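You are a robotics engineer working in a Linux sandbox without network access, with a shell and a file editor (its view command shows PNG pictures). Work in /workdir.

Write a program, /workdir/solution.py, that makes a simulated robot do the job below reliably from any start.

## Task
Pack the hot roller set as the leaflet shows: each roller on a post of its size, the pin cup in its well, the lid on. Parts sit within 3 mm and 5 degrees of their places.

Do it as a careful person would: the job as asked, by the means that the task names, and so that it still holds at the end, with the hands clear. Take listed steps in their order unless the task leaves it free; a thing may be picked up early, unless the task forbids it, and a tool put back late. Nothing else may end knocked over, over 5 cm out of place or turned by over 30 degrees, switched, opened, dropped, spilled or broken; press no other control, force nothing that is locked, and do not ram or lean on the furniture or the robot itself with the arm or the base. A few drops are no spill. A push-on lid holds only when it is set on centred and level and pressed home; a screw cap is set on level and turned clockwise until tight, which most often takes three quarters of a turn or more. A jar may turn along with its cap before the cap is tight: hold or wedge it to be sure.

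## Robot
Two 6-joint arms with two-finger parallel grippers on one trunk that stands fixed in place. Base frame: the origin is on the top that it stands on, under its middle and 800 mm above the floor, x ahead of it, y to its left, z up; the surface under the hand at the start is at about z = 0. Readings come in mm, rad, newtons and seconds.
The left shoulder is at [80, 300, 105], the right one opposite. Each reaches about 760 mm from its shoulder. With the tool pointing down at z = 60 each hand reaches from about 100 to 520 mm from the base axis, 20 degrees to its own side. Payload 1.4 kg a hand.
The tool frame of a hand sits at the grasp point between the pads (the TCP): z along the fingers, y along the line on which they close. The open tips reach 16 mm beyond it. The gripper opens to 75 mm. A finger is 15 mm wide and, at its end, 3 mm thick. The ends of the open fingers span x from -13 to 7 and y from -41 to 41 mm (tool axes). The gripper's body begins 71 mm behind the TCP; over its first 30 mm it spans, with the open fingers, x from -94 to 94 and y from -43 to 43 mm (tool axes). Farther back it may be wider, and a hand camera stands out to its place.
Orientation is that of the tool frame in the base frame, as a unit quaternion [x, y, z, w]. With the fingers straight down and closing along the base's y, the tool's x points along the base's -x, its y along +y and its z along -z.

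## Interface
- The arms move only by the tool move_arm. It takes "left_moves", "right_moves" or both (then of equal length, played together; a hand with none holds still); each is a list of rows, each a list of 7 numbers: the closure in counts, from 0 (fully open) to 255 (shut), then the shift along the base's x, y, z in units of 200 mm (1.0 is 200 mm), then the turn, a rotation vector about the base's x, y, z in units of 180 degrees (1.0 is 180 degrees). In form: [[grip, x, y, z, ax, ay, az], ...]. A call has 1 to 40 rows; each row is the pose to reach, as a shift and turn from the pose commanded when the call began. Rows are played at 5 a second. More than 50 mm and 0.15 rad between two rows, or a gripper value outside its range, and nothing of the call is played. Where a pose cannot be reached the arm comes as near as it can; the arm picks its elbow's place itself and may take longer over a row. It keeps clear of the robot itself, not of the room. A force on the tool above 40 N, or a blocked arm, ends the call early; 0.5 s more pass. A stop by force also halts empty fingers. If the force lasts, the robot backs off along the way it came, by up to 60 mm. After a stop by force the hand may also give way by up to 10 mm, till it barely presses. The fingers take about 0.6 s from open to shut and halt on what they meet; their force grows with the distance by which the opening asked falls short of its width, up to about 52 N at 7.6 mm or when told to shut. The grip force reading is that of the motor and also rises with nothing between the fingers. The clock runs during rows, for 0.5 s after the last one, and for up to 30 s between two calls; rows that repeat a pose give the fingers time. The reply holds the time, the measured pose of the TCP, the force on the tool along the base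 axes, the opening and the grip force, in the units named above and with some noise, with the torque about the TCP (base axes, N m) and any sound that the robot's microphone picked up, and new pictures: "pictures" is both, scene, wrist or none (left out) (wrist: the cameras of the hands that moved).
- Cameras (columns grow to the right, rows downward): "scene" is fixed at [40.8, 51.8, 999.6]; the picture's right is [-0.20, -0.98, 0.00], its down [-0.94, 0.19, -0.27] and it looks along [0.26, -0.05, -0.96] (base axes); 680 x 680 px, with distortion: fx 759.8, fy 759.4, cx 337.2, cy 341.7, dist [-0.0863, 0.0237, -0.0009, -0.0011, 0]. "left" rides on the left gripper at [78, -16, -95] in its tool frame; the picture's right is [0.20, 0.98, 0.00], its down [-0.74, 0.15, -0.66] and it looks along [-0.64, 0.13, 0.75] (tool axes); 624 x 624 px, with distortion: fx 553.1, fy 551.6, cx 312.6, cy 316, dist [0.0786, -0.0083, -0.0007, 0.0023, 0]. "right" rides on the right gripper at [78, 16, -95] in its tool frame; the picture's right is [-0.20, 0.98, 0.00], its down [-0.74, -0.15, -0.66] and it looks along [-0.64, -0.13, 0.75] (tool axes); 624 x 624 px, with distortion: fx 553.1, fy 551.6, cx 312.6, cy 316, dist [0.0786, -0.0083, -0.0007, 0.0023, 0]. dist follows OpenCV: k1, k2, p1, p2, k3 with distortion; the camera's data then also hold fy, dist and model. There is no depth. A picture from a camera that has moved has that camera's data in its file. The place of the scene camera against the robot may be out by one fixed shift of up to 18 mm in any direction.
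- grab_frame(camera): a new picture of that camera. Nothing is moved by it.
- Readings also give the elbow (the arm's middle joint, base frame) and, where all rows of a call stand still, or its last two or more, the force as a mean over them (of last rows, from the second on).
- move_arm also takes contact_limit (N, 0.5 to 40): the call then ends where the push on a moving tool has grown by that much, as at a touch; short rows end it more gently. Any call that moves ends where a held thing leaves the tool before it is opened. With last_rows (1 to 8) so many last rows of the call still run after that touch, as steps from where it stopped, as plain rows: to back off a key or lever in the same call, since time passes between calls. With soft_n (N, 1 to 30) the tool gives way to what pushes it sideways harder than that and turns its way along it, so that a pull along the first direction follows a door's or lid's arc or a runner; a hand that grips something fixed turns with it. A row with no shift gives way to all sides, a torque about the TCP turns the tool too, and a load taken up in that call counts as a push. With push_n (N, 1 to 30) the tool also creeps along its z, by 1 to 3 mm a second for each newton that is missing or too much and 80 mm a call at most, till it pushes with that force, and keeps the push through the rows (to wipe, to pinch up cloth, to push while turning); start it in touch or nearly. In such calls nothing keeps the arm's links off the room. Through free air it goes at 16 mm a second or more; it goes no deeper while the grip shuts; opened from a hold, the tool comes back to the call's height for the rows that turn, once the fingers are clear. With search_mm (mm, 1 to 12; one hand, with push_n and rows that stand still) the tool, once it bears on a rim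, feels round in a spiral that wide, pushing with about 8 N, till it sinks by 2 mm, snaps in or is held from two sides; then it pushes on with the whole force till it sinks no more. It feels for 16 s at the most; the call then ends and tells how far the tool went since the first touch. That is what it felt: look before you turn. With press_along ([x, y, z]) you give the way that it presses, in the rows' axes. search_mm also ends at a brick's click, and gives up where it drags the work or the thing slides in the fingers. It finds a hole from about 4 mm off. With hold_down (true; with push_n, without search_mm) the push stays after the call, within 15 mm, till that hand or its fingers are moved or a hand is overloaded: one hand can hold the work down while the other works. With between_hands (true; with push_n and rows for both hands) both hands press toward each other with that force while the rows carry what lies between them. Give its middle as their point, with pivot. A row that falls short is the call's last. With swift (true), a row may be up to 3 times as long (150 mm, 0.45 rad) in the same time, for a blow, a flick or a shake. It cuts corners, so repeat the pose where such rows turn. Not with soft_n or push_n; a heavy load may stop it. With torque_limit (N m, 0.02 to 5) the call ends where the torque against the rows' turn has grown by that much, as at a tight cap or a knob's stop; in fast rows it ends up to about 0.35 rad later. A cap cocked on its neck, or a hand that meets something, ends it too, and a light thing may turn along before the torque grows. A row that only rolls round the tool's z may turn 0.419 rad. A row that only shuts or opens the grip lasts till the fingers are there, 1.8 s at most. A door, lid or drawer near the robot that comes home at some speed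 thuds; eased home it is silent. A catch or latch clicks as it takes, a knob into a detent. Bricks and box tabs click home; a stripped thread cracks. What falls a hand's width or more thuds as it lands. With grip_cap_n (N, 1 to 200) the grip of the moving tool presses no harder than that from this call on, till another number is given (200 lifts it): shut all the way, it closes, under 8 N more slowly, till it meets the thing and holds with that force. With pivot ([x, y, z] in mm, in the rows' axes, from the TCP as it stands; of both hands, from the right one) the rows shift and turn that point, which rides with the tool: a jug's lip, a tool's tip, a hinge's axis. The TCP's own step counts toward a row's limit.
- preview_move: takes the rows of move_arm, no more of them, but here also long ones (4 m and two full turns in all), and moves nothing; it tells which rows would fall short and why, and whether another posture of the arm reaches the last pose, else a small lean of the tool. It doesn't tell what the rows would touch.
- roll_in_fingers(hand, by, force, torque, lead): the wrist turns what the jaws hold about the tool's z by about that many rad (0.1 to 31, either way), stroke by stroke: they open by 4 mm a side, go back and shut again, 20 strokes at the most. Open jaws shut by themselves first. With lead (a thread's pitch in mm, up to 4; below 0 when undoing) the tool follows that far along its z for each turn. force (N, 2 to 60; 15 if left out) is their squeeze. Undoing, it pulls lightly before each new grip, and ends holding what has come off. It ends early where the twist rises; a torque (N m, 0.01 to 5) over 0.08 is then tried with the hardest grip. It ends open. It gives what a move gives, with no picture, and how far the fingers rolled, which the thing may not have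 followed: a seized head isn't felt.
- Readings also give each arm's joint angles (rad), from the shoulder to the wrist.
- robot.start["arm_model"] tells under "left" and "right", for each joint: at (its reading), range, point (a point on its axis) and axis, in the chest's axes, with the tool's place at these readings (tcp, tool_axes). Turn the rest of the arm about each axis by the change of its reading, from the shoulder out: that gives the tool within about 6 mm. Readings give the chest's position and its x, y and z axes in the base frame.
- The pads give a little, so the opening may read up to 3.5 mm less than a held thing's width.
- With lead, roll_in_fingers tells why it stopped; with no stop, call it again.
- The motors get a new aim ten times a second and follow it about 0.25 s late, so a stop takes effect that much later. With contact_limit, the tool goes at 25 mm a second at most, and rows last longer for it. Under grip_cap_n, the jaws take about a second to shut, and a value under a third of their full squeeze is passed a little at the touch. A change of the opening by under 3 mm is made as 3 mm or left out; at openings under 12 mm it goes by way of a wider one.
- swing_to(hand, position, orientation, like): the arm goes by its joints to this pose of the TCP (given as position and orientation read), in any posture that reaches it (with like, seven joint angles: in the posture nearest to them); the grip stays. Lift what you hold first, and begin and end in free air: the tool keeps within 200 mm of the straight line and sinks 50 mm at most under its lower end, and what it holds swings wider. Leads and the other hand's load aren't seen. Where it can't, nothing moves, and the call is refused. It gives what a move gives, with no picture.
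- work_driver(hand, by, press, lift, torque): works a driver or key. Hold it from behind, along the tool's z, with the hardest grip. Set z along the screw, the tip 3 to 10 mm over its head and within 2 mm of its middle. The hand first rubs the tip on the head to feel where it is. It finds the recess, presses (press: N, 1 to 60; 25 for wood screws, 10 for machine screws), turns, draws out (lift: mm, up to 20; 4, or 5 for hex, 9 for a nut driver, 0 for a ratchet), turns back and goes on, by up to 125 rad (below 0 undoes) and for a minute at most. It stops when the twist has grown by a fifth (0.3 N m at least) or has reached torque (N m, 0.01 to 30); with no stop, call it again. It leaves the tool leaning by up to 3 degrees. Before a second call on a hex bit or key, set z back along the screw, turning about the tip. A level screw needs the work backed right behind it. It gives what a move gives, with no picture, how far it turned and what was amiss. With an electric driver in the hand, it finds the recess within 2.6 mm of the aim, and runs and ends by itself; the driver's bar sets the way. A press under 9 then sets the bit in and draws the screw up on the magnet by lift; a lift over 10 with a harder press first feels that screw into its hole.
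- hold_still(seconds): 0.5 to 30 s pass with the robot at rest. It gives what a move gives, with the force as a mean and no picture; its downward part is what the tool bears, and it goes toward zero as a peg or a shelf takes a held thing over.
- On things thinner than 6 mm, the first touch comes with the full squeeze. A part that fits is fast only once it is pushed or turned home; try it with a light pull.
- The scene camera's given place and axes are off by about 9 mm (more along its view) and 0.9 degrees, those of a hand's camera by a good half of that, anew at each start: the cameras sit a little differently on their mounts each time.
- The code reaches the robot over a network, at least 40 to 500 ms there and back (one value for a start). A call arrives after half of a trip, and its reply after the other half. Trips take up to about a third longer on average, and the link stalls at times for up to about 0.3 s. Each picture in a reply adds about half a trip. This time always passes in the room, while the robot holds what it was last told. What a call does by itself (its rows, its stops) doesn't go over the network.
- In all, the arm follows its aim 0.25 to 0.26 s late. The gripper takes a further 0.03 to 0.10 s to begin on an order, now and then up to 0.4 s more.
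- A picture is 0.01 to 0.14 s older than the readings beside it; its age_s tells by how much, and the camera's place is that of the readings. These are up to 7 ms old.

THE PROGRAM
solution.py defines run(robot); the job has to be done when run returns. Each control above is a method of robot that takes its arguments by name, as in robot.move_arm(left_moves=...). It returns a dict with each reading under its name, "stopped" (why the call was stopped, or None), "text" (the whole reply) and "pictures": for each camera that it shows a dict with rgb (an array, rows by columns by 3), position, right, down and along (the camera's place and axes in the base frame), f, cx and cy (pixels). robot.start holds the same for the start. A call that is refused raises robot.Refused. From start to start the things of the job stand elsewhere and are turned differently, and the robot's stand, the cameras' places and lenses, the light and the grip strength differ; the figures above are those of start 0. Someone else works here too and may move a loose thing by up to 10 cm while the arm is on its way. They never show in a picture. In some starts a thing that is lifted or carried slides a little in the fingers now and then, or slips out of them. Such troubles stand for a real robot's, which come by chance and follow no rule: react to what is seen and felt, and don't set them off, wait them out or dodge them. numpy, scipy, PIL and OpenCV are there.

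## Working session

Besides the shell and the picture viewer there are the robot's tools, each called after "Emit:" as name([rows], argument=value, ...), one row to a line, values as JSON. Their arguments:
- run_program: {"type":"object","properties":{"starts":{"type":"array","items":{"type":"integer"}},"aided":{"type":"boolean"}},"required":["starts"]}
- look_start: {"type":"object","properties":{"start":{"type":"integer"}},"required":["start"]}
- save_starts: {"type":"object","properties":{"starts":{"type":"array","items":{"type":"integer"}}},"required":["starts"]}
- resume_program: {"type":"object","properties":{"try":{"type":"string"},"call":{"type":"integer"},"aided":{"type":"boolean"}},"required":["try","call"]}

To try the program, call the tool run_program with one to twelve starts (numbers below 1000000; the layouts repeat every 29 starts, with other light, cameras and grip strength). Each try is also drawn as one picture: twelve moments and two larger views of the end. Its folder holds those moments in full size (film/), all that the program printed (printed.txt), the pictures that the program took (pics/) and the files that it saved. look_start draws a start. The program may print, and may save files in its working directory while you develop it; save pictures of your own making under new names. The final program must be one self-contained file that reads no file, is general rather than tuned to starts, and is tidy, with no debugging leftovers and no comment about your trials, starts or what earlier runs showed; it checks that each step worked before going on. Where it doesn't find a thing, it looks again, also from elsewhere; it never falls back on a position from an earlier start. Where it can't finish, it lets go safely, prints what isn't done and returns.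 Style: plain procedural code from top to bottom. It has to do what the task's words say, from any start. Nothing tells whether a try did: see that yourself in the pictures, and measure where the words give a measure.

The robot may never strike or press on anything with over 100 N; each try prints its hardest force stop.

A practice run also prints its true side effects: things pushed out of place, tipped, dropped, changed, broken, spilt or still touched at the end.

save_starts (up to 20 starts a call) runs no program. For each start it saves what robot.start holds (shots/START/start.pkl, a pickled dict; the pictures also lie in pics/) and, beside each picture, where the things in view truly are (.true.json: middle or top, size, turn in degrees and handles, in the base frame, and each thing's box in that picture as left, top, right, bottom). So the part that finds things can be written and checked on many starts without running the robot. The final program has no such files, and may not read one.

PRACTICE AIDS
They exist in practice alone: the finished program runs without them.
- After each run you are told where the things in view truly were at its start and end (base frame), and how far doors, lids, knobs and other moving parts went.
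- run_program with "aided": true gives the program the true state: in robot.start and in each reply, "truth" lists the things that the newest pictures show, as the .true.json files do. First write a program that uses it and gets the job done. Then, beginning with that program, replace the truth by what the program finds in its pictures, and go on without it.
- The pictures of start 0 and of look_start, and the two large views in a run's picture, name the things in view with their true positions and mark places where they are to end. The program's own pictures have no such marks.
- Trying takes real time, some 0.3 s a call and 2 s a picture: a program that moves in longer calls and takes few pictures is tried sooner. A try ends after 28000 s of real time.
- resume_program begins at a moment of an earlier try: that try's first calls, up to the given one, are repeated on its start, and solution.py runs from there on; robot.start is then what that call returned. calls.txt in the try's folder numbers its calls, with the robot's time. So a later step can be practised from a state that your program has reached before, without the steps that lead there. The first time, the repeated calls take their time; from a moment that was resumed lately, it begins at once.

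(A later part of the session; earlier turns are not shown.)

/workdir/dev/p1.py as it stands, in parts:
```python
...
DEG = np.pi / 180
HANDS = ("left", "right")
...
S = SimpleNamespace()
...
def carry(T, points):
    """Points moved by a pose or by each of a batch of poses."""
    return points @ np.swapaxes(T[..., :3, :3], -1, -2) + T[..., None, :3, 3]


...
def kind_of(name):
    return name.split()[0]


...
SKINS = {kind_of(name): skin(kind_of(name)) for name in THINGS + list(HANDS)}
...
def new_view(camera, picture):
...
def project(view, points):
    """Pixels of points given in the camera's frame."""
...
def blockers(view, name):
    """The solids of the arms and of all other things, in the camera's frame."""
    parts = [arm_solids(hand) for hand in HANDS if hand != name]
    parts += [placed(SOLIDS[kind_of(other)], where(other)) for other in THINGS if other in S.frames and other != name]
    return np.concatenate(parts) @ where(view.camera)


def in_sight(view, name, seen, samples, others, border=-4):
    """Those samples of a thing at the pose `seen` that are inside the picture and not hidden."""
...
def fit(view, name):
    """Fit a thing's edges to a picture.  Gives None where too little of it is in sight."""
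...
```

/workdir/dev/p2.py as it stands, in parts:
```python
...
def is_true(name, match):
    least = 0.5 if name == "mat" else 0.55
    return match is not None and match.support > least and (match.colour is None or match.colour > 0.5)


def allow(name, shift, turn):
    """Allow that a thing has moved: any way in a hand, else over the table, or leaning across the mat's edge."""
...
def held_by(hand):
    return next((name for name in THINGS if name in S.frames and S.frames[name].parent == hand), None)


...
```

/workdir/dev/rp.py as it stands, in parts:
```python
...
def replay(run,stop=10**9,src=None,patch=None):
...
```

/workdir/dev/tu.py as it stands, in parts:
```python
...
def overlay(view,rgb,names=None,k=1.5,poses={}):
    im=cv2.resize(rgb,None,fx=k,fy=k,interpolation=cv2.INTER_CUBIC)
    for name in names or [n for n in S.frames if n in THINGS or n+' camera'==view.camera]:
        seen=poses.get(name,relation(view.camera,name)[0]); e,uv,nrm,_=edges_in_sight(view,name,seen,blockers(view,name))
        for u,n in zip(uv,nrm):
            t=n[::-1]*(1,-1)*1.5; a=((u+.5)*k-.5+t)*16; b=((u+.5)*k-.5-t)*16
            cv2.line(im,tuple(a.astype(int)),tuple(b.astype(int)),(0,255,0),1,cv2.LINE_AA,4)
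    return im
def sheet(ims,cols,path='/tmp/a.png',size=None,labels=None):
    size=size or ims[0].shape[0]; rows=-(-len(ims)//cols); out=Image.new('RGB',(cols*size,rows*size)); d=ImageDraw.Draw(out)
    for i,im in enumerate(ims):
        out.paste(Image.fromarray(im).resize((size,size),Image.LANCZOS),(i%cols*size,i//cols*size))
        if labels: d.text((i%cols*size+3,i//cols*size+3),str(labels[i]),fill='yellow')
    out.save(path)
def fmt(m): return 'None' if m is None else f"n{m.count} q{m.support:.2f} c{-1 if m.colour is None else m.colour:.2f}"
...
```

```bash
cd /workdir; cat dev/p2.py
```

```text
# ---------------------------------------------------------------------------- finding and following things

def is_true(name, match):
    least = 0.5 if name == "mat" else 0.55
    return match is not None and match.support > least and (match.colour is None or match.colour > 0.5)


def allow(name, shift, turn):
    """Allow that a thing has moved: any way in a hand, else over the table, or leaning across the mat's edge."""
    if S.frames[name].parent is not None:
        return loosen(name, shift, turn)
    T = where(name)
    on_edge = name not in ("case", "mat", "lid") and abs(beyond_mat(T[None, :3, 3])[0]) < 40
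    height, lean = min(shift, 3) * (0.8 if on_edge else 0.12), min(turn, 6 * DEG) * (1 if on_edge else 0.05)
    mix = T[:3, :3].T ** 2
    return loosen(name, np.sqrt(mix @ np.square([shift, shift, height])), np.sqrt(mix @ np.square([lean, lean, turn])))


def lay(name, T, shift, turn):
    set_frame(name, None, T, 0, 0)
    allow(name, shift, turn)


def follow(view, name, *allowances):
    """Correct the filter by one thing, allowing ever more (shift, turn) till it fits.

    Gives True where it was seen, False where it is not in its place, None where that is out of sight.
    """
    before, verdict = S.cov.copy(), None
    for shift, turn in allowances or [(0, 0)]:
        allow(name, shift, turn * DEG)
        match = fit(view, name)
        if is_true(name, match):
            correct(view.camera, name, match)
            return True
        verdict = verdict if match is None else False
        S.cov = before.copy()
    return verdict


def take_view(camera):
    return new_view(camera, S.robot.grab_frame(camera=camera)["pictures"][camera])


def look(camera, skip=None):
    """Take a picture and set its camera by the things at rest.  Notes what it shows of each."""
    view = take_view(camera)
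    view.shows = {name: follow(view, name) for name in THINGS
                  if name != skip and name in S.frames and S.frames[name].parent not in HANDS}
    return view


def beyond_mat(points):
    """How far points lie outside the mat's edge; below zero on the mat."""
    if "mat" not in S.frames:
        return np.full(len(points), -100.0)
    return (np.abs(carry(inverse(where("mat")), points)[:, :2]) - MAT_HALF).max(1)


def floor_height(points):
    return MAT_HEIGHT * (beyond_mat(points) < 0)


def stances(kind):
    """The ways a thing can rest, each with a step round the vertical and a colour found at some height."""
    if kind in SIZES:
        radius, colour = FLANGE_RADIUS[kind], ROLLER_COLOUR[kind]
        lying = pose((-ROLLER_HEIGHT / 2, 0, radius), (0, 90 * DEG, 0))
        return [(np.eye(4), [0], colour, ROLLER_HEIGHT), (lying, range(0, 360, 15), colour, radius)]
    if kind == "cup":
        return [(np.eye(4), range(0, 180, 10), PURPLE, CUP_HEIGHT - 5)]
    if kind == "lid":
        return [(np.eye(4), range(0, 180, 8), SALMON, HANDLE_TOP)]
    return [(np.eye(4), range(0, 180, 8), WHITE, PLATE_TOP)]


def guesses(view, kind):
    """Poses on the table at which the picture has a thing's colours, the best first."""
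    step = {"case": 9, "lid": 4}.get(kind, 3)
    x, y = np.meshgrid(np.arange(-90, 480, step), np.arange(-600, 600, step))
    spots = np.c_[x.ravel(), y.ravel(), 0 * x.ravel()].astype(float)
    spots[:, 2] = floor_height(spots)
    from_room = inverse(where(view.camera))
    blur = 0.4 * step * view.focal[0] / np.linalg.norm(from_room[:3, 3] + from_room[:3, :3] @ (250, 0, 0))
    maps = cv2.GaussianBlur(view.colours, (0, 0), blur)
    found = []
    for stance, yaws, colour, height in stances(kind):
        chosen = spots[sample(maps, project(view, carry(from_room, spots + (0, 0, height))), colour) > 0.25]
        if not len(chosen):
            continue
        poses = np.array([pose(chosen, (0, 0, yaw * DEG)) @ stance for yaw in yaws])
        scores = np.array([colour_match(view, from_room @ batch, SKINS[kind], maps) for batch in poses])
        best, scores = scores.argmax(0), scores.max(0)
        for _ in range(6):
            n = scores.argmax()
            if scores[n] < 0.4:
                break
            found.append((scores[n], poses[best[n], n]))
            scores[np.linalg.norm(chosen - chosen[n], axis=1) < 5 * step] = 0
    return [T for _, T in sorted(found, key=lambda item: -item[0])]


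def is_taken(name, T):
    """Whether a thing at T would stand in another one."""
    points = carry(T, BULK[kind_of(name)])
    return any(gaps(points, placed(OBSTACLES[kind_of(other)], where(other))).min() < -3.5
               for other in THINGS if other in S.frames and other not in (name, "mat"))


def find(view, names):
    """Search a picture for things whose place is not known, and take the best fits that do not clash."""
    trials = []
    for kind in dict.fromkeys(kind_of(name) for name in names):
        name = next(name for name in names if kind_of(name) == kind)
        doubt = (8, 6 * DEG) if kind == "case" else (3, 7 * DEG)
        for T in guesses(view, kind):
            for turned in (T, T @ about("z", np.pi))[:1 + (kind == "case")]:
                lay(name, turned, *doubt)
                match = fit(view, name)
                if is_true(name, match) and match.colour is not None and match.support > 0.6:
                    trials.append((match.support + 0.5 * match.colour, kind, turned, match))
                del S.frames[name]
    for _, kind, T, match in sorted(trials, key=lambda trial: -trial[0]):
        name = next((name for name in names if kind_of(name) == kind and name not in S.frames), None)
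        if name and not is_taken(name, where(view.camera) @ match.pose):
            lay(name, T, 60, 30 * DEG)
            correct(view.camera, name, match)


def missing():
    return [name for name in THINGS if name not in S.frames and name != "mat"]


def take_stock(view):
    """Check all loose things against a picture, and search it for those that are not in their places."""
    if "case" not in S.frames:
        find(view, ["case"])
    if "case" in S.frames and "mat" not in S.frames:
        lay("mat", where("case"), 3, 0.5 * DEG)
        if not follow(view, "mat", (5, 1), (20, 3), (50, 6)):
            del S.frames["mat"]
    for name in THINGS[2:]:
        if name in S.frames and S.frames[name].parent is None and follow(view, name, (1, 1), (5, 5)) is False:
            del S.frames[name]
    if "case" in S.frames:
        find(view, missing())


# ---------------------------------------------------------------------------- room to move

def bulk(kind):
    """Points on a thing's outside."""
    if kind in SIZES:
        return np.vstack([ring(0, 0, z, FLANGE_RADIUS[kind], 8) for z in (0, 20, 41, 62)]
                         + [ring(0, 0, z, 0, 1) for z in (0, 31, 62)])[:, :3]
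    half, top = {"cup": (CUP_HALF, CUP_HEIGHT), "lid": (LID_HALF, LID_HEIGHT), "case": ((85, 125), 36)}[kind]
    edges = box_edges((0, 0, top / 2), (*half, top / 2), top / 4)
    return np.vstack([np.vstack(edges)[:, :3], (0, 0, top / 2)])


def hand_points(width):
    """Points on the outside of a hand, in the tool frame."""
    corners = finger_corners(width)
    corners[:, 0, :, 2] = 15
    fingers = [corners[:, n] + share * (corners[:, n + 1] - corners[:, n])
               for n, count in ((0, 3), (1, 4)) for share in np.arange(count + n) / count]
    fingers = np.reshape(fingers, (-1, 4, 3))
    fingers = np.concatenate([fingers, (fingers[:, :2] + fingers[:, 2:]) / 2], 1).reshape(-1, 3)
    return np.vstack([fingers, HAND_BODY])


def gaps(points, planes):
    """How far each point is at least from all the solids; below zero inside one."""
    flat = np.c_[points.reshape(-1, 3), np.ones(points.size // 3)].T.astype(np.float32)
    nearest = np.min([(solid.astype(np.float32) @ flat).max(0) for solid in planes], 0)
    return nearest.reshape(points.shape[:-1])


def obstacles(*without):
    """The solids in the room: table, camera pole, the leaflet behind the mat, and the things at rest."""
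    parts = [[block((2000, 2000), -100, 0), column(52, 0, 30, *POLE), column(32, 0, 900, *POLE)]]
    if "mat" in S.frames:
        behind = where("mat") if where("mat")[0, 0] > 0 else where("mat") @ about("z", np.pi)
        parts.append(placed([block((100, 260), -40, 290)], behind @ pose((162, 0, 0), (0, 0.3, 0)) @ pose((100, 0, 0))))
    parts += [placed(OBSTACLES[kind_of(name)], where(name)) for name in THINGS
              if name in S.frames and name not in without and S.frames[name].parent not in HANDS]
    return np.concatenate(parts)


def held_by(hand):
    return next((name for name in THINGS if name in S.frames and S.frames[name].parent == hand), None)


def moving_points(hand):
    """Points on a hand and on what it holds, in the tool frame."""
    points, name = hand_points(max(S.arms[hand].width, S.arms[hand].opening)), held_by(hand)
    return np.vstack([points, carry(S.frames[name].pose, BULK[kind_of(name)])]) if name else points


POLE = (-25, 0)
GRIP_WIDTH = {"cup": 2 * CUP_HALF[1], "lid": 2 * HANDLE_HALF[1], **{size: 2 * FLANGE_RADIUS[size] for size in SIZES}}
BULK = {kind: bulk(kind) for kind in (*SIZES, "cup", "lid", "case")}
OBSTACLES = {**SOLIDS, **{size: [column(FLANGE_RADIUS[size], 0, ROLLER_HEIGHT)] for size in SIZES}}
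OBSTACLES["case"] = [block((85, 125), 0, 36), *SOLIDS["case"][1:3],
                     *(column(POST_RADIUS[size], 40, POST_TOP, x, y) for size, x in POST_X.items() for y in POST_Y)]
OBSTACLES["mat"] = [block(MAT_HALF, -MAT_HEIGHT, 0)]
HAND_BODY = np.vstack([*box_edges((-44, 0, -82), (45, 60, 15), 25), *box_edges((78, 0, -95), (18, 34, 18), 25),
                       ring(-44, 0, -150, 45, 8), ring(-85, 0, -170, 40, 8)])[:, :3]


# ---------------------------------------------------------------------------- moving

def joints_now(hand):
    return true_joints(S.arms[hand], S.arms[hand].q)


def joints_for(hand, T):
    return backward(S.arms[hand], inverse(where(hand + " base")) @ T @ inverse(S.frames[hand].pose))


def tools_at(hand, path):
    return where(hand + " base") @ np.array([forward(S.arms[hand], q)[0] for q in path]) @ S.frames[hand].pose


def leeway(hand, q):
    """How far the joints are from their stops, and the elbow from full stretch; -1 out of reach."""
    arm = S.arms[hand]
    low = np.maximum(arm.limits[:, 0] + np.maximum(arm.offsets, 0), [-9, -9, 0.5, -9, -9, -9])
    high = arm.limits[:, 1] + np.minimum(arm.offsets, 0)
    return np.nan_to_num(np.minimum(q - low, high - q).min(-1), nan=-1)


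def tool_pose(position, heading, pitch):
    """The tool with its fingers down, their tips swung forward by pitch, facing along heading."""
    return pose(position) @ about("z", heading) @ about("y", np.pi - pitch)


def heading_to(hand, point):
    return np.arctan2(*(np.asarray(point)[:2] - S.arms[hand].base[:2])[::-1])


def raised(T, height):
    return pose((0, 0, height)) @ T


def play(hand, path, pressing=False, **options):
    """Run through joint angles, one a row, taking up each joint's slack where it turns round.

    When pressing, what the arm falls short by is remembered and taken back by the next move;
    in free air it is made up for instead.
    """
    arm = S.arms[hand]
    begin_q, last, slack = arm.q, joints_now(hand), arm.lead + arm.lash
    origin, play_room = last, 0.9 * DEAD_BAND + BACKLASH
    wanted, first = np.clip(slack, -play_room, play_room), forward(arm, begin_q)[0]
    rows = []
    for q in path:
        moving = np.abs(q - last) > 0.03 * DEG
        wanted, last = np.where(moving, np.sign(q - last) * play_room, wanted), np.where(moving, q, last)
        asked = last - origin + wanted - slack
        T = forward(arm, begin_q + asked)[0]
        turn = Rotation.from_matrix(T[:3, :3] @ first[:3, :3].T).as_rotvec()
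        rows.append([float(v) for v in (255 * (1 - arm.opening / FULL_OPENING),
                                        *(T[:3, 3] - first[:3, 3]) / 200, *turn / np.pi)])
    reply = S.robot.move_arm(**{hand + "_moves": rows}, **options)
    take_readings(reply)
    moved, band = arm.q - begin_q, 0.9 * DEAD_BAND
    arm.lead = arm.lead + asked - moved
    if not pressing:
        driven = (np.abs(wanted) == play_room) & (np.abs(moved) > 0.2 * DEG)
        arm.lead = np.where(driven, np.sign(wanted) * band, np.clip(arm.lead, -band, band))
    arm.parked = False
    if reply["stopped"]:
        arm.lead = np.zeros(6)
        raise Setback(reply["stopped"])
    name = held_by(hand)
    if name and arm.width < GRIP_WIDTH[kind_of(name)] - 7:
        raise Setback(f"the {name} has left the fingers")


def between(hand, a, b, step):
    """Joint angles from a, left out, to b, so that the tool goes about `step` a row at most."""
    A, B = (forward(S.arms[hand], q)[0] for q in (a, b))
    way = max(np.linalg.norm(B[:3, 3] - A[:3, 3]), np.abs(b - a)[0] * np.hypot(*A[:2, 3]),
              np.abs(b - a)[0] * np.hypot(*B[:2, 3]), 330 * np.linalg.norm(to_twist(inverse(A) @ B)[3:]))
    return list(np.linspace(a, b, int(way / step) + 2)[1:])


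def straight(hand, goal, step):
    """Joint angles along the straight line to a tool pose."""
    start = where(hand)
    twist = to_twist(inverse(start) @ goal)
    count = int(max(np.linalg.norm(twist[:3]), 200 * np.linalg.norm(twist[3:])) / step) + 1
    return joints_for(hand, start @ from_twist(np.linspace(0 * twist, twist, count + 1)[1:]))


def glide(hand, goal, step=8, **options):
    path = straight(hand, goal, step)
    if leeway(hand, path).min() < 0:
        raise Setback("out of reach")
    play(hand, [*path, path[-1]], **options)


def settle(hand, goal, tolerance):
    """Close in on a tool pose in free air."""
    for _ in range(6):
        miss = to_twist(inverse(where(hand)) @ goal)
        if max(np.linalg.norm(miss[:3]), 70 * np.linalg.norm(miss[3:])) < tolerance:
            break
        glide(hand, goal)


def climb(hand, q, points, height):
    """Joint angles that take the points up to a height: straight up, then by the shoulder alone."""
    path = []
    T = tools_at(hand, [q])[0]
    while (lacking := height - carry(T, points)[:, 2].min()) > 1 and len(path) < 16:
        up = joints_for(hand, raised(T, min(lacking, 18)))
        q = up if leeway(hand, up) > 0.06 else q - (0, min(lacking, 18) / 450, 0, 0, 0, 0)
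        T = tools_at(hand, [q])[0]
        path.append(q)
    return path


def route(hand, goal):
    """Joint angles to a tool pose: directly where that is free, else up, over all things and down."""
    start, end = joints_now(hand), joints_for(hand, goal)
    points, solids_about = moving_points(hand), obstacles()

    def room(path):
        return gaps(carry(tools_at(hand, path), points), solids_about).min()

    if room(between(hand, start, end, 8)) > min(20, room([start, end]) - 1):
        return between(hand, start, end, 25)
    tops = [where(name)[2, 3] + (HANDLE_TOP if name == "lid" else ROLLER_HEIGHT)
            for name in THINGS if name in S.frames and S.frames[name].parent not in HANDS]
    height = max(MAT_HEIGHT + HANDLE_TOP, *tops) + 16
    up, down = ([q, *climb(hand, q, points, height)] for q in (start, end))
    crossings = []
    for corner in (None, np.r_[up[-1][0], down[-1][1:]], np.r_[down[-1][0], up[-1][1:]]):
        stops = [up[-1], down[-1]] if corner is None else [up[-1], corner, down[-1]]
        way = [q for a, b in zip(stops, stops[1:]) for q in between(hand, a, b, 28)]
        crossings.append([[q, *climb(hand, q, points, height - 3)][-1] for q in way])
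    return [*up[1:], *max(crossings, key=lambda way: min(room(way), 12)), *down[-2::-1]]


def travel(hand, goal):
    if leeway(hand, joints_for(hand, goal)) < 0:
        raise Setback("out of reach")
    path, rest = [joints_now(hand)], route(hand, goal)
    for q in rest:
        path += between(hand, path[-1], q, 33)
    path = path[1:] + [path[-1]]
    for first in range(0, len(path), 24):
        play(hand, path[first:first + 24])


def grip(hand, opening, force=None):
    S.arms[hand].opening = min(opening, FULL_OPENING)
    options = {"grip_cap_n": force} if force else {}
    play(hand, [joints_now(hand)] * 3, **options)


def park(hand):
    """Fold an arm away to its own side."""
    arm = S.arms[hand]
    if not arm.parked:
        heading = np.sign(arm.base[1]) * 55 * DEG
        position = arm.base + (230 * np.cos(heading), 230 * np.sin(heading), 195)
        travel(hand, tool_pose(position, heading, 15 * DEG))
        arm.parked = True


def other(hand):
    return HANDS[hand == "left"]


def viewpoint(hand, target, turn=0.0, height=180):
    """A tool pose from which the hand's camera sees a point, or None."""
    heading = heading_to(hand, target) + turn
    for pitch in np.array([10, 0, 20, -10, 30, -20, 40]) * DEG:
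        eye = carry(tool_pose((0, 0, height), heading, pitch), S.frames[hand + " camera"].pose[None, :3, 3])[0]
        back = (eye[2] - target[2]) * np.tan(pitch + 28 * DEG) * np.array([np.cos(heading), np.sin(heading)])
        T = tool_pose((*(target[:2] - back - eye[:2]), height), heading, pitch)
        if leeway(hand, joints_for(hand, T)) > 0.15 and gaps(carry(T, moving_points(hand)), obstacles()).min() > 25:
            return T
    return None


def call_up(hand):
    """Clear the table for a hand; the first time, learn its arm's errors by looking at the case."""
    park(other(hand))
    arm, seen = S.arms[hand], 0
    for turn, height in ((0, 200), (35, 180), (-35, 165), (15, 220), (-15, 200), (0, 165)):
        if arm.calibrated:
            break
        T = viewpoint(hand, carry(where("case"), np.array([[0, 0, PLATE_TOP]]))[0], turn * DEG, height)
        if T is not None:
            travel(hand, T)
            seen += bool(look(hand).shows["case"])
            arm.calibrated = seen == 3
    if not arm.calibrated and not seen:
        raise Setback(f"the {hand} hand's camera does not find the case")
    arm.calibrated = True
```

```bash
cd /workdir; cat dev/p3.py; cat dev/hook.py; cat dev/mk.sh; cat dev/rp.py; cat dev/tu.py
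```

```text
# ---------------------------------------------------------------------------- planning

ENTRY = {"cup": WELL_TOP - PLATE_TOP, "lid": PLATE_TOP - LID_SEAT, **dict.fromkeys(SIZES, POST_TOP - PLATE_TOP)}
SQUEEZE = {"cup": 18, "lid": 45, **dict.fromkeys(SIZES, 28)}
APPROACH, HOVER = 40, 18


def seats(kind):
    """The free places in the case for a kind of thing, in the case's frame."""
    places = [(POST_X[kind], y, PLATE_TOP) for y in POST_Y] if kind in SIZES else [
        (0, WELL_Y, PLATE_TOP) if kind == "cup" else (0, 0, LID_SEAT)]
    return [pose(place, (0, 0, 90 * DEG * (kind == "lid"))) for place in places if place not in S.packed.values()]


def symmetries(kind):
    return about("z", np.arange(0, 360, 10 if kind in SIZES else 180) * DEG)


def holds(kind):
    """Tool poses in a thing's frame by which it can be held, from all pitches."""
    if kind not in SIZES:
        return tool_pose((0, 0, 33 if kind == "cup" else 100.5), 0, np.arange(-35, 36, 5) * DEG)
    pitch = np.arange(-175, 181, 5) * DEG
    height = 31 + 19 * np.clip(np.cos(pitch) / 0.8, -1, 1)
    short = (20 - FLANGE_RADIUS[kind]) * ramp(np.abs(np.sin(pitch)), 0.6, 0.75)
    return tool_pose(np.outer(height, (0, 0, 1)), 0, pitch) @ pose(np.outer(-short, (0, 0, 1)))


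def strain(hand, tools, name, gap, rise):
    """How awkward it is to bring a hand down to each tool pose from `rise` above; inf where it cannot be done."""
    cost = np.full(tools.shape[:-2], np.inf)
    fair = (tools[..., 2, 2] < -0.3) & (np.abs(tools[..., 2, 1]) < 0.25)
    q = joints_for(hand, tools[fair])
    margin = np.minimum(leeway(hand, q), leeway(hand, joints_for(hand, raised(tools[fair], rise))))
    fair[fair] = margin > 0.06
    q, margin, tools = q[margin > 0.06], margin[margin > 0.06], tools[fair]
    if len(tools):
        points = carry(tools, hand_points(GRIP_WIDTH[kind_of(name)] + 2 * gap))
        tips = np.arange(points.shape[1]) < points.shape[1] - len(HAND_BODY)
        room = (gaps(points, obstacles(name)) - np.where(tips, 0, 4)).min(1)
        cost[fair] = ((np.arccos(-tools[:, 2, 2].clip(-1, 1)) / (25 * DEG)) ** 2 + (tools[:, 2, 1] / 0.08) ** 2
                      + ((q[:, 4] - UPRIGHT[4]) / (30 * DEG)) ** 2 + (q[:, 5] / (90 * DEG)) ** 2
                      + (np.maximum(0.22 - margin, 0) / 0.1) ** 2
                      + np.where(room > 1, (np.maximum(8 - room, 0) / 3) ** 2, np.inf))
    return cost


def access(name, places, gap, rise):
    """The strain for each hand, place, hold and symmetry."""
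    kind = kind_of(name)
    tools = np.array(places)[:, None, None] @ symmetries(kind) @ holds(kind)[:, None]
    return np.array([strain(hand, tools, name, gap, rise) for hand in HANDS])


def free_places(name):
    """Open places on the table at which a thing can be set down to take it anew."""
    kind = kind_of(name)
    x, y = np.meshgrid(np.arange(80, 400, 20), np.arange(-300, 301, 20))
    spots = np.c_[x.ravel(), y.ravel(), 0 * x.ravel()].astype(float)
    spots[:, 2] = floor_height(spots)
    half = {"lid": LID_HALF[0] + 25, "cup": 38}.get(kind, 22)
    room = np.min([gaps(spots + (0, 0, z), obstacles(name, "mat")[1:]) for z in (15, 35)], 0) - half
    merit = np.minimum(room, 45) - np.abs(spots[:, 1]) / 10 - np.abs(spots[:, 0] - 160) / 20
    merit[(room < 12) | (np.abs(beyond_mat(spots)) < half)] = -np.inf
    places = []
    while len(places) < (8 if kind in SIZES else 36) and merit.max() > -np.inf:
        best = spots[merit.argmax()]
        places += [pose(best, (0, 0, yaw * DEG)) for yaw in range(0, 180, 180 if kind in SIZES else 30)]
        merit[np.linalg.norm(spots - best, axis=1) < 70] = -np.inf
    return places


def plan(name):
    """The hand, hold and finger gap with which to take a thing, and where to set it down if no seat can be reached."""
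    kind = kind_of(name)
    finish = access(name, [where("case") @ seat for seat in seats(kind)], 3.5, ENTRY[kind] + HOVER).min((1, 3))
    best = None
    for gap, penalty in ((9, 0), (4, 4)):
        taking = access(name, [where(name)], gap, APPROACH)[:, 0] + penalty
        taking += 0.4 * np.array([S.arms[hand].parked for hand in HANDS])[:, None, None]
        onward, places = finish[:, None], [None]
        if (taking.min(2) + finish).min() > 14:
            spare = free_places(name)
            if spare:
                spots = access(name, spare, 9, APPROACH).min(3)
                later = (spots + finish[:, None]).min((0, 2))
                onward, places = np.concatenate([onward, spots + later[:, None] + 8], 1), [None, *spare]
        total = taking[:, None] + onward[..., None]
        hand, place, hold, turn = np.unravel_index(total.argmin(), total.shape)
        if total.min() < (best.cost if best else np.inf):
            best = SimpleNamespace(name=name, cost=total.min(), hand=HANDS[hand], gap=gap, stop_at=places[place],
                                   hold=symmetries(kind)[turn] @ holds(kind)[hold])
        if best and best.cost < 4:
            break
    if best is None:
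        raise Setback(f"neither hand can get at the {name}")
    return best


# ---------------------------------------------------------------------------- taking and placing

def take(job):
    """Take a thing as planned and lift it.  Gives False, with nothing touched, where it has been moved."""
    name, hand, kind = job.name, job.hand, kind_of(job.name)
    call_up(hand)
    S.arms[hand].opening = GRIP_WIDTH[kind] + 2 * job.gap
    planned = where(name) @ job.hold
    travel(hand, raised(planned, APPROACH))
    view = look(hand, skip=name)
    if not follow(view, name, (1.5, 1.5), (7, 6)):
        del S.frames[name]
        find(view, [name])
        return False
    if np.linalg.norm((where(name) @ job.hold - planned)[:3, 3]) > 12:
        return False
    settle(hand, raised(where(name) @ job.hold, APPROACH - 10), 2.5)
    glide(hand, where(name) @ job.hold)
    settle(hand, where(name) @ job.hold, 1.2)
    grip(hand, 0, SQUEEZE[kind])
    if not -6 < S.arms[hand].width - GRIP_WIDTH[kind] < 3:
        raise Setback(f"the fingers closed to {S.arms[hand].width:.0f} mm on the {name}")
    in_hand = inverse(where(hand)) @ where(name)
    off_centre = (in_hand @ job.hold)[1, 3]
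    set_frame(name, hand, pose((0, -off_centre, 0)) @ in_hand, 1.5, 1.5 * DEG)
    glide(hand, raised(where(hand), 25))
    return True


def choose(name, places, rise):
    """Of some places for a held thing, the easiest one's number and the turn to give the thing there."""
    frame, kind = S.frames[name], kind_of(name)
    cost = strain(frame.parent, np.array(places)[:, None] @ symmetries(kind) @ inverse(frame.pose), name, 3.5, rise)
    place, turn = np.unravel_index(cost.argmin(), cost.shape)
    return (place, symmetries(kind)[turn]) if np.isfinite(cost.min()) else (None, None)


def tool_for(name, T, height=0.0):
    """The tool pose that brings a held thing to so much above the pose T."""
    return raised(T, height) @ inverse(S.frames[name].pose)


def height_over(name, T):
    return (inverse(T) @ where(name))[2, 3]


def look_in_hand(name):
    view = look(S.frames[name].parent)
    if not follow(view, name, (1, 1), (4, 5), (9, 14)):
        raise Setback(f"the {name} is not seen in the fingers")
    return view


def let_go(name, parent):
    """Open the fingers a little, and leave the thing on its new parent."""
    hand, T = S.frames[name].parent, where(name)
    set_frame(name, parent, inverse(where(parent)) @ T, 1.0, 1 * DEG)
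    grip(hand, GRIP_WIDTH[kind_of(name)] + 7)
    path = climb(hand, joints_now(hand), np.zeros((1, 3)), where(hand)[2, 3] + APPROACH)
    play(hand, [q for a, b in zip([joints_now(hand), *path], path) for q in between(hand, a, b, 9)])


def set_down(name, places):
    """Stand a held thing on the table."""
    hand = S.frames[name].parent
    place, turn = choose(name, places, 25) if places else (None, None)
    if place is None:
        raise Setback(f"no place to set the {name} down")
    T = places[place] @ turn
    travel(hand, tool_for(name, T, 25))
    look_in_hand(name)
    settle(hand, tool_for(name, T, 6), 1.0)
    glide(hand, tool_for(name, T, -1.5), 3, pressing=True)
    let_go(name, None)
    lay(name, T, 3, 3 * DEG)


def seat(name):
    """Bring a held thing home in the case.  Gives False where it cannot get there as it is held."""
    hand, kind = S.frames[name].parent, kind_of(name)
    free, entry = seats(kind), ENTRY[kind]
    place, turn = choose(name, [where("case") @ T for T in free], entry + HOVER)
    if place is None:
        return False

    def home():
        return where("case") @ free[place] @ turn

    travel(hand, tool_for(name, home(), entry + HOVER))
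    look_in_hand(name)
    settle(hand, tool_for(name, home(), entry + 5), 1.5)
    for _ in range(4):
        look_in_hand(name)
        settle(hand, tool_for(name, home(), entry + 3), 0.5)
        glide(hand, tool_for(name, home(), max(entry - 12, -2)), 3, pressing=True)
        if height_over(name, home()) < entry - 5:
            break
        glide(hand, tool_for(name, home(), entry + 5))
    else:
        raise Setback(f"the {name} does not go in")
    if entry > 12:
        glide(hand, tool_for(name, home(), -1.5), 6, pressing=True)
    let_go(name, "case")
    view = look(hand, skip=name)
    seen = follow(view, name, (1, 1), (4, 3))
    miss = to_twist(inverse(home()) @ where(name))
    if not seen or np.linalg.norm(miss[:3]) > 3 or np.linalg.norm(miss[3:5]) > 4 * DEG:
        raise Setback(f"the {name} does not sit right")
    S.packed[name] = tuple(free[place][:3, 3])
    return True


def survey():
    for hand in HANDS:
        park(hand)
    take_stock(take_view("scene"))


def pack(kind):
    """Pack one thing of a kind."""
    for _ in range(6):
        loose = [name for name in THINGS if kind_of(name) == kind and name not in S.packed]
        if any(name not in S.frames for name in loose):
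            survey()
        job = max((plan(name) for name in loose if name in S.frames), key=lambda job: job.cost)
        if take(job):
            if job.stop_at is not None:
                set_down(job.name, [job.stop_at])
            elif seat(job.name):
                return
            else:
                set_down(job.name, free_places(job.name))


def run(robot):
    begin(robot)
    for hand in HANDS:
        view = new_view(hand, robot.start["pictures"][hand])
        match = fit(view, hand)
        if is_true(hand, match):
            correct(view.camera, hand, match)
    take_stock(new_view("scene", robot.start["pictures"]["scene"]))
    survey()
    for name in THINGS[2:]:
        pack(kind_of(name))
    survey()


# ---- development hook
import pickle as _pk, time as _tm, traceback as _tb
_LOG, _TR = [], []
np.set_printoptions(precision=1, suppress=True, linewidth=200)
def _t(*a): _TR.append(f"[{len(_LOG)}] " + ' '.join(str(x) for x in a))
def _tw(T): v = to_twist(T); return np.r_[v[:3], np.degrees(v[3:])]
def _strip(r):
    d = {k: v for k, v in r.items() if k != 'pictures'}
    d['pictures'] = {c: {k: v for k, v in p.items() if k != 'rgb'} for c, p in (r.get('pictures') or {}).items()}
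    return d
class _Rob:
    def __init__(s, r): s.r = r; s.start = r.start; s.Refused = r.Refused
    def __getattr__(s, k):
        def f(**a):
            r = getattr(s.r, k)(**a); _LOG.append((k, a, _strip(r)))
            if r.get('stopped'): _t('STOPPED', r['stopped'])
            return r
        return f
def _wrap(name, show):
    f = globals()[name]
    def g(*a, **k):
        try: r = f(*a, **k)
        except Setback as e:
            if not getattr(e, 'told', 0): _t('SETBACK in', name, e); e.told = 1
            raise
        show(r, *a, **k); return r
    globals()[name] = g
_FIT = []
_wrap('fit', lambda r, v, n: _FIT.append((n, r)))
def _m(n, m): return f"{n[0]}{n[-1]}:{m.count}/{m.support:.2f}/{-1 if m.colour is None else m.colour:.1f}".replace('0.', '.')
def _sh_look(v, cam, skip=None):
    _t('look', cam, 'ok', ' '.join(n[0] + n[-1] for n, s in v.shows.items() if s), 'BAD', ' '.join(_m(n, m) for n, m in _FIT[-len(v.shows):] if m and not is_true(n, m)))
_wrap('look', _sh_look)
def _sh_follow(r, v, n, *al):
    if al and v.camera != 'scene camera' or al and not r: _t('follow', n, r, _m(*_FIT[-1]) if _FIT[-1][1] else None, S.frames[n].parent, _tw(S.frames[n].pose) if S.frames[n].parent not in HANDS else _inhand(n))
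def _inhand(n):
    T = S.frames[n].pose; z = T[:3, 2]
    return np.r_[T[:3, 3], np.degrees([np.arctan2(z[0], -z[2]), np.arcsin(z[1])]), np.degrees(np.arcsin(T[1, 0])) * (kind_of(n) not in SIZES)]
_wrap('follow', _sh_follow)
def _last(h):
    r = next(r for k, a, r in reversed(_LOG) if h + '_force' in r); return f"F{np.array(r[h + '_force'])} w{r[h + '_gripper_width']} t{r['time_s']}"
def _err(h, g): T = where(h); return np.r_[T[:3, 3] - g[:3, 3], np.degrees(to_twist(inverse(g) @ T)[3:])]
_wrap('glide', lambda r, h, g, *a, **k: _t('  glide', 'PRESS' if k.get('pressing') else '', g[:3, 3], 'err', _err(h, g), _last(h)))
_wrap('travel', lambda r, h, g, *a, **k: _t('travel', h, g[:3, 3], 'err', _err(h, g), _last(h)))
_wrap('grip', lambda r, h, *a, **k: _t('grip', a, _last(h)))
_wrap('plan', lambda j, n: _t('plan', n, where(n)[:3, 3], j.hand, f'cost {j.cost:.1f} gap {j.gap} pitch {np.degrees(np.arccos(-j.hold[2, 2])):.0f}', None if j.stop_at is None else _tw(j.stop_at)))
_wrap('take_stock', lambda r, v: _t('stock', v.camera, 'missing', missing(), 'mat' in S.frames))
for _n in ('take', 'seat', 'set_down'): _wrap(_n, lambda r, *a, _n=_n: _t('==', _n, getattr(a[0], 'name', a[0]), r))
_run = run
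def run(robot):
    t = _tm.process_time()
    try: _run(_Rob(robot))
    except Exception: _t(_tb.format_exc()); print(_tb.format_exc()[-300:])
    finally:
        _t('packed', len(S.packed), 'cpu', round(_tm.process_time() - t), {n: _tw(where(n)).round(1).tolist() for n in ('case', 'cup', 'lid') if n in S.frames})
        print('calls', len(_LOG), 'pics', sum(k == 'grab_frame' for k, a, r in _LOG), 'packed', len(S.packed), 'setbacks', sum('SETBACK' in x for x in _TR))
        open('trace.txt', 'w').write('\n'.join(_TR) + '\n'); _pk.dump((_strip(robot.start), _LOG), open('log.pkl', 'wb'))
#!/bin/bash
cd /workdir/dev; cat p1.py p2.py p3.py $1 hook.py > ../solution.py; python3 -c "import ast;ast.parse(open('../solution.py').read())"
"""usage: exec after setting RUN, STOP (call count); replays a try with the solution it ran (or SRC)"""
import pickle, glob, os, sys, numpy as np
from PIL import Image
class Done(BaseException): pass
def replay(run,stop=10**9,src=None,patch=None):
    d=glob.glob(f'/workdir/runs/{run}*')[0]; start,LOG=pickle.load(open(d+'/log.pkl','rb'))
    g={'__name__':'sol'}; exec(open(src or d+'/solution.py').read(),g); exec(open('/workdir/dev/tu.py').read(),g)
    if patch: patch(g)
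    files=sorted(glob.glob(d+'/pics/*.png')); q={c:[f for f in files if f.endswith(c+'.png')] for c in('left','right','scene')}
    def fill(r):
        r=dict(r); r['pictures']={c:dict(p,rgb=np.array(Image.open(q[c].pop(0)).convert('RGB'))) for c,p in r['pictures'].items()}
        for c,p in r['pictures'].items(): g['LAST']=(c,p)
        return r
    class R:
        Refused=RuntimeError; n=0
        def __getattr__(s,k):
            def f(**a):
                if s.n>=min(stop,len(LOG)): raise Done()
                kk,aa,r=LOG[s.n]; s.n+=1
                if kk!=k: print('diverged at',s.n,kk,k); raise Done()
                return fill(r)
            return f
    r=R(); r.start=fill(start)
    try: g['_run'](g['_Rob'](r))
    except (Done,g['Setback']): pass
    g['RUNLOG']=LOG; g['DIR']=d
    return g
from PIL import Image, ImageDraw
import pickle, time, json, glob
np.set_printoptions(precision=2,suppress=True,linewidth=190)
def truth_poses(truth):
    out={}; n={k:0 for k in SIZES}
    for t in truth:
        if 'size' not in t: continue
        p=np.array(t['centre'],float); nm=t['name']; yaw=np.radians(t['yaw'])
        if nm=='roller case': out['case']=pose((p[0],p[1],5),(0,0,yaw+np.pi/2))
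        if 'mat' in nm: out['mat']=pose((p[0],p[1],5),(0,0,yaw+np.pi/2))
        if 'hair roller' in nm:
            k=kind_of(nm); n[k]+=1
            if t['tilt']<3: out[f'{k} roller {n[k]}']=pose((p[0],p[1],t['foot_top_z'][0]))
        if nm=='pin cup': out['cup']=pose((p[0],p[1],p[2]-20),(0,0,yaw+np.pi/2))
        if 'lid' in nm: out['lid']=pose((p[0],p[1],p[2]-53),(0,0,yaw))
    return out
def overlay(view,rgb,names=None,k=1.5,poses={}):
    im=cv2.resize(rgb,None,fx=k,fy=k,interpolation=cv2.INTER_CUBIC)
    for name in names or [n for n in S.frames if n in THINGS or n+' camera'==view.camera]:
        seen=poses.get(name,relation(view.camera,name)[0]); e,uv,nrm,_=edges_in_sight(view,name,seen,blockers(view,name))
        for u,n in zip(uv,nrm):
            t=n[::-1]*(1,-1)*1.5; a=((u+.5)*k-.5+t)*16; b=((u+.5)*k-.5-t)*16
            cv2.line(im,tuple(a.astype(int)),tuple(b.astype(int)),(0,255,0),1,cv2.LINE_AA,4)
    return im
def sheet(ims,cols,path='/tmp/a.png',size=None,labels=None):
    size=size or ims[0].shape[0]; rows=-(-len(ims)//cols); out=Image.new('RGB',(cols*size,rows*size)); d=ImageDraw.Draw(out)
    for i,im in enumerate(ims):
        out.paste(Image.fromarray(im).resize((size,size),Image.LANCZOS),(i%cols*size,i//cols*size))
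        if labels: d.text((i%cols*size+3,i//cols*size+3),str(labels[i]),fill='yellow')
    out.save(path)
def fmt(m): return 'None' if m is None else f"n{m.count} q{m.support:.2f} c{-1 if m.colour is None else m.colour:.2f}"
def tw(T): v=to_twist(T); return np.r_[v[:3],np.degrees(v[3:])]
```

```bash
cd /workdir; ls runs; ls runs/006*/ runs/006*/pics; cat runs/006*/trace.txt | cut -c1-200; cat > dev/u1.py <<'E'
from rp import *
g=replay('006'); globals().update(g)
cam,p=LAST; view=new_view(cam,p); name=held_by(cam)
allow(name,1,DEG); m=fit(view,name); print(fmt(m))
s=in_sight(view,name,m.pose,SKINS[kind_of(name)],blockers(view,name))
uv=project(view,carry(m.pose,s[:,:3])).round().astype(int)
sm=cv2.GaussianBlur(p['rgb'].astype(np.float32),(0,0),.7)
for (u,v),r in zip(uv,s):
    c=sm[v,u]; l=np.log(c+12); ch=(l[0]-l[1]-.01)+1j*(l[2]-l[1]-.06)
    print(r[:3].round(0),int(r[6]),c.round(0),round(abs(ch),2),round(np.degrees(np.angle(ch))))
sheet([p['rgb'],overlay(view,p['rgb'])],2,size=700)
E
cd dev; python3 u1.py
```

```text
003_start0
004_start26
004_start36
004_start38
005_start0
005_start2
006_start0
runs/006_start0/:
calls.txt
film
film.png
log.pkl
pics
printed.txt
solution.py
trace.txt

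runs/006_start0/pics:
000_left.json
000_left.png
000_right.json
000_right.png
000_scene.json
000_scene.png
004_scene.json
004_scene.png
008_left.json
008_left.png
011_left.json
011_left.png
014_left.json
014_left.png
017_left.json
017_left.png
027_left.json
027_left.png
[0] stock scene camera missing [] True
[1] travel left [192.  488.4 195. ] err [-2.   1.3  0.3 -0.8 -0.5  0.1] F[2.1 0.4 2. ] w75.0 t9.2
[2] travel right [ 192.  -488.4  195. ] err [-1.6 -0.9  1.6  0.9 -0.3  0.1] F[ 1.5 -1.1  2.3] w75.0 t13.1
[3] stock scene camera missing [] True
[3] plan large roller 1 [222.4  88.1   5. ] right cost 0.9 gap 9 pitch 10 None
[3] plan large roller 2 [301.8 228.6   5. ] left cost 1.7 gap 9 pitch 20 None
[3] plan large roller 3 [382.3 159.2   5. ] left cost 1.7 gap 9 pitch 20 None
[5] travel left [255.2  17.5 200. ] err [ 0.2  1.7  1.  -0.1 -0.3 -0.4] F[-0.2  1.9 -1.1] w75.0 t21.5
[6] look left ok ce mt ld BAD 
[7] travel left [216.6 -41.2 180. ] err [ 1.9  0.4 -0.4 -0.5 -0.5  0.2] F[0.3 0.4 0.9] w75.0 t25.0
[8] look left ok ce mt s3 ld BAD 
[9] travel left [332.6  31.5 165. ] err [-0.2  0.2 -1.4 -0.6  0.  -0.1] F[ 2.8 -1.9  1.8] w75.0 t30.2
[10] look left ok ce mt ld BAD 
[11] travel left [303.7 227.2  95. ] err [-1.1 -1.3  4.1 -0.5 -0.5  0.6] F[0.6 0.  1.5] w54.0 t35.9
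[12] look left ok mt l3 m3 s2 s3 BAD 
[12] follow large roller 2 True l2:118/.70/.8 None [303.2 228.1   5.    0.    0.    0. ]
[13]   glide  [303.3 228.1  85. ] err [ 0.6 -1.  -1.   0.1  0.5  0.3] F[-0.4 -0.1  1.2] w54.0 t38.0
[14]   glide  [303.3 228.1  55. ] err [ 0.6  1.2 -0.9 -0.3 -0.  -0.2] F[0.8 0.  1.2] w54.0 t39.8
[15]   glide  [303.3 228.1  55. ] err [ 0.2 -0.5  1.5  0.2 -0.2  0.4] F[ 0.1  0.3 -2.3] w54.0 t41.1
[16]   glide  [303.3 228.1  55. ] err [ 0.6 -0.3  0.1 -0.2 -0.1 -0.5] F[1.  0.7 1.5] w54.0 t42.3
[17] grip (0, 28) F[1.  0.1 3.5] w34.6 t44.5
[18]   glide  [303.7 228.1  79. ] err [-1.4  1.2  0.3 -0.1 -0.2  0.3] F[-0.2  0.1 -1.9] w34.6 t46.2
[18] == take large roller 2 True
[19] travel left [348.7 -17.  165.8] err [ 0.4 -2.8 -0.3 -0.1 -0.3 -0.3] F[-1.2  1.6 -1.4] w34.6 t50.5
[20] look left ok ce mt ld BAD 
[20] follow large roller 2 False l2:113/.50/.4 left [ 17.   -0.1  45.9 -19.8   0.1   0. ]
[20] SETBACK in seat the large roller 2 is not seen in the fingers
[20] Traceback (most recent call last):
  File "solution.py", line 1324, in run
    try: _run(_Rob(robot))
         ~~~~^^^^^^^^^^^^^
  File "solution.py", line 1269, in run
    pack(kind_of(name))
    ~~~~^^^^^^^^^^^^^^^
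  File "solution.py", line 1253, in pack
    elif seat(job.name):
         ~~~~^^^^^^^^^^
  File "solution.py", line 1294, in g
    try: r = f(*a, **k)
             ~^^^^^^^^^
  File "solution.py", line 1214, in seat
    look_in_hand(name)
    ~~~~~~~~~~~~^^^^^^
  File "solution.py", line 1174, in look_in_hand
    raise Setback(f"the {name} is not seen in the fingers")
<run_path>.Setback: the large roller 2 is not seen in the fingers

[20] packed 0 cpu 9 {'case': [304.6, -102.1, 4.9, -0.0, -0.0, 0.2], 'cup': [182.5, -32.7, 5.1, 1.2, 1.9, 90.0], 'lid': [304.7, -366.9, 4.7, 0.3, 0.2, 0.1]}
n111 q0.67 c0.35
[ 4.  2. 62.] 0 [ 79.  79. 104.] 0.18 93
[ 0.  5. 62.] 0 [77. 74. 99.] 0.19 84
[-4.  2. 62.] 0 [77. 73. 97.] 0.2 77
[-4. -2. 62.] 0 [76. 70. 95.] 0.21 75
[-0. -5. 62.] 0 [74. 72. 94.] 0.18 83
[ 4. -2. 62.] 0 [77. 75. 99.] 0.19 85
[13.  5. 62.] 4 [134. 137. 163.] 0.1 110
[ 5. 13. 62.] 4 [89. 84. 91.] 0.05 22
[-5. 13. 62.] 4 [132. 118. 121.] 0.1 -23
[-13.   5.  62.] 4 [147. 136. 143.] 0.06 -13
[-13.  -5.  62.] 4 [141. 129. 134.] 0.07 -17
[ -5. -13.  62.] 4 [126. 118. 125.] 0.05 -10
[  5. -13.  62.] 4 [134. 128. 141.] 0.04 38
[13. -5. 62.] 4 [144. 141. 157.] 0.04 78
[ 0. 17.  9.] 0 [102.  87.  96.] 0.13 9
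[-10.  14.   9.] 0 [97. 75. 83.] 0.21 7
[-16.   5.   9.] 0 [71. 50. 62.] 0.3 22
[-16.  -5.   9.] 0 [67. 51. 62.] 0.23 24
[-10. -14.   9.] 0 [93. 79. 86.] 0.13 7
[ 0. 17. 23.] 0 [130. 107. 110.] 0.17 -11
[-10.  14.  23.] 0 [90. 68. 81.] 0.25 22
[-16.   5.  23.] 0 [60. 42. 55.] 0.33 29
[-16.  -5.  23.] 0 [61. 45. 60.] 0.31 37
[-10. -14.  23.] 0 [92. 77. 88.] 0.15 21
[ 0. 17. 38.] 0 [95. 82. 91.] 0.12 14
[-10.  14.  38.] 0 [76. 58. 72.] 0.26 30
[-16.   5.  38.] 0 [59. 36. 54.] 0.47 35
[-16.  -5.  38.] 0 [57. 38. 58.] 0.4 42
[-10. -14.  38.] 0 [61. 49. 58.] 0.18 25
[ 0. 17. 52.] 0 [63. 51. 54.] 0.17 -2
[-10.  14.  52.] 0 [74. 51. 69.] 0.35 32
[-16.   5.  52.] 0 [52. 30. 48.] 0.5 36
[-16.  -5.  52.] 0 [53. 32. 51.] 0.48 39
[-10. -14.  52.] 0 [20. 16. 19.] 0.14 19
[ 0. 18.  2.] 4 [127. 103.  95.] 0.22 -36
[-11.  15.   2.] 4 [184. 158. 143.] 0.2 -48
[-17.   6.   2.] 4 [168. 142. 125.] 0.23 -51
[-17.  -6.   2.] 4 [155. 133. 122.] 0.19 -47
[-11. -15.   2.] 4 [174. 154. 147.] 0.14 -45
[-11.  15.  60.] 4 [194. 162. 141.] 0.24 -49
[-17.   6.  60.] 4 [180. 152. 134.] 0.23 -51
[-17.  -6.  60.] 4 [146. 124. 112.] 0.21 -46
```

View /tmp/a.png

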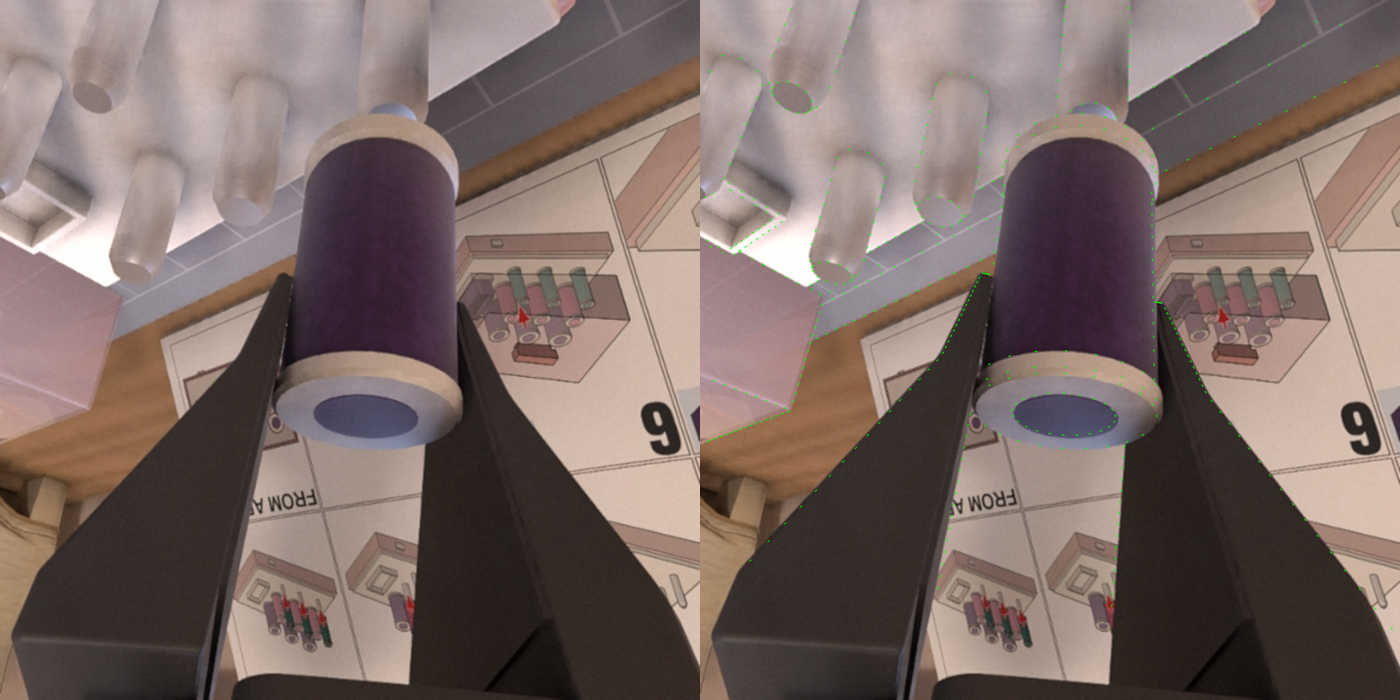

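```bash
cd /workdir/dev; python3 - <<'E'
s=open('p2.py').read()
s=s.replace('''def is_true(name, match):
    least = 0.5 if name == "mat" else 0.55
    return match is not None and match.support > least and (match.colour is None or match.colour > 0.5)
''','''def is_true(name, match):
    """Whether a fit is good enough.  In the shade of the fingers, colours do not count."""
    if match is None or match.support < (0.5 if name == "mat" else 0.55):
        return False
    return match.colour is None or S.frames[name].parent in HANDS or match.colour > 0.25
''')
s=s.replace('''if is_true(name, match) and match.colour is not None and match.support > 0.6:''','''if match and match.support > 0.6 and (match.colour or 0) > 0.5:''')
open('p2.py','w').write(s)
E
./mk.sh
```

```text
(no output)
```

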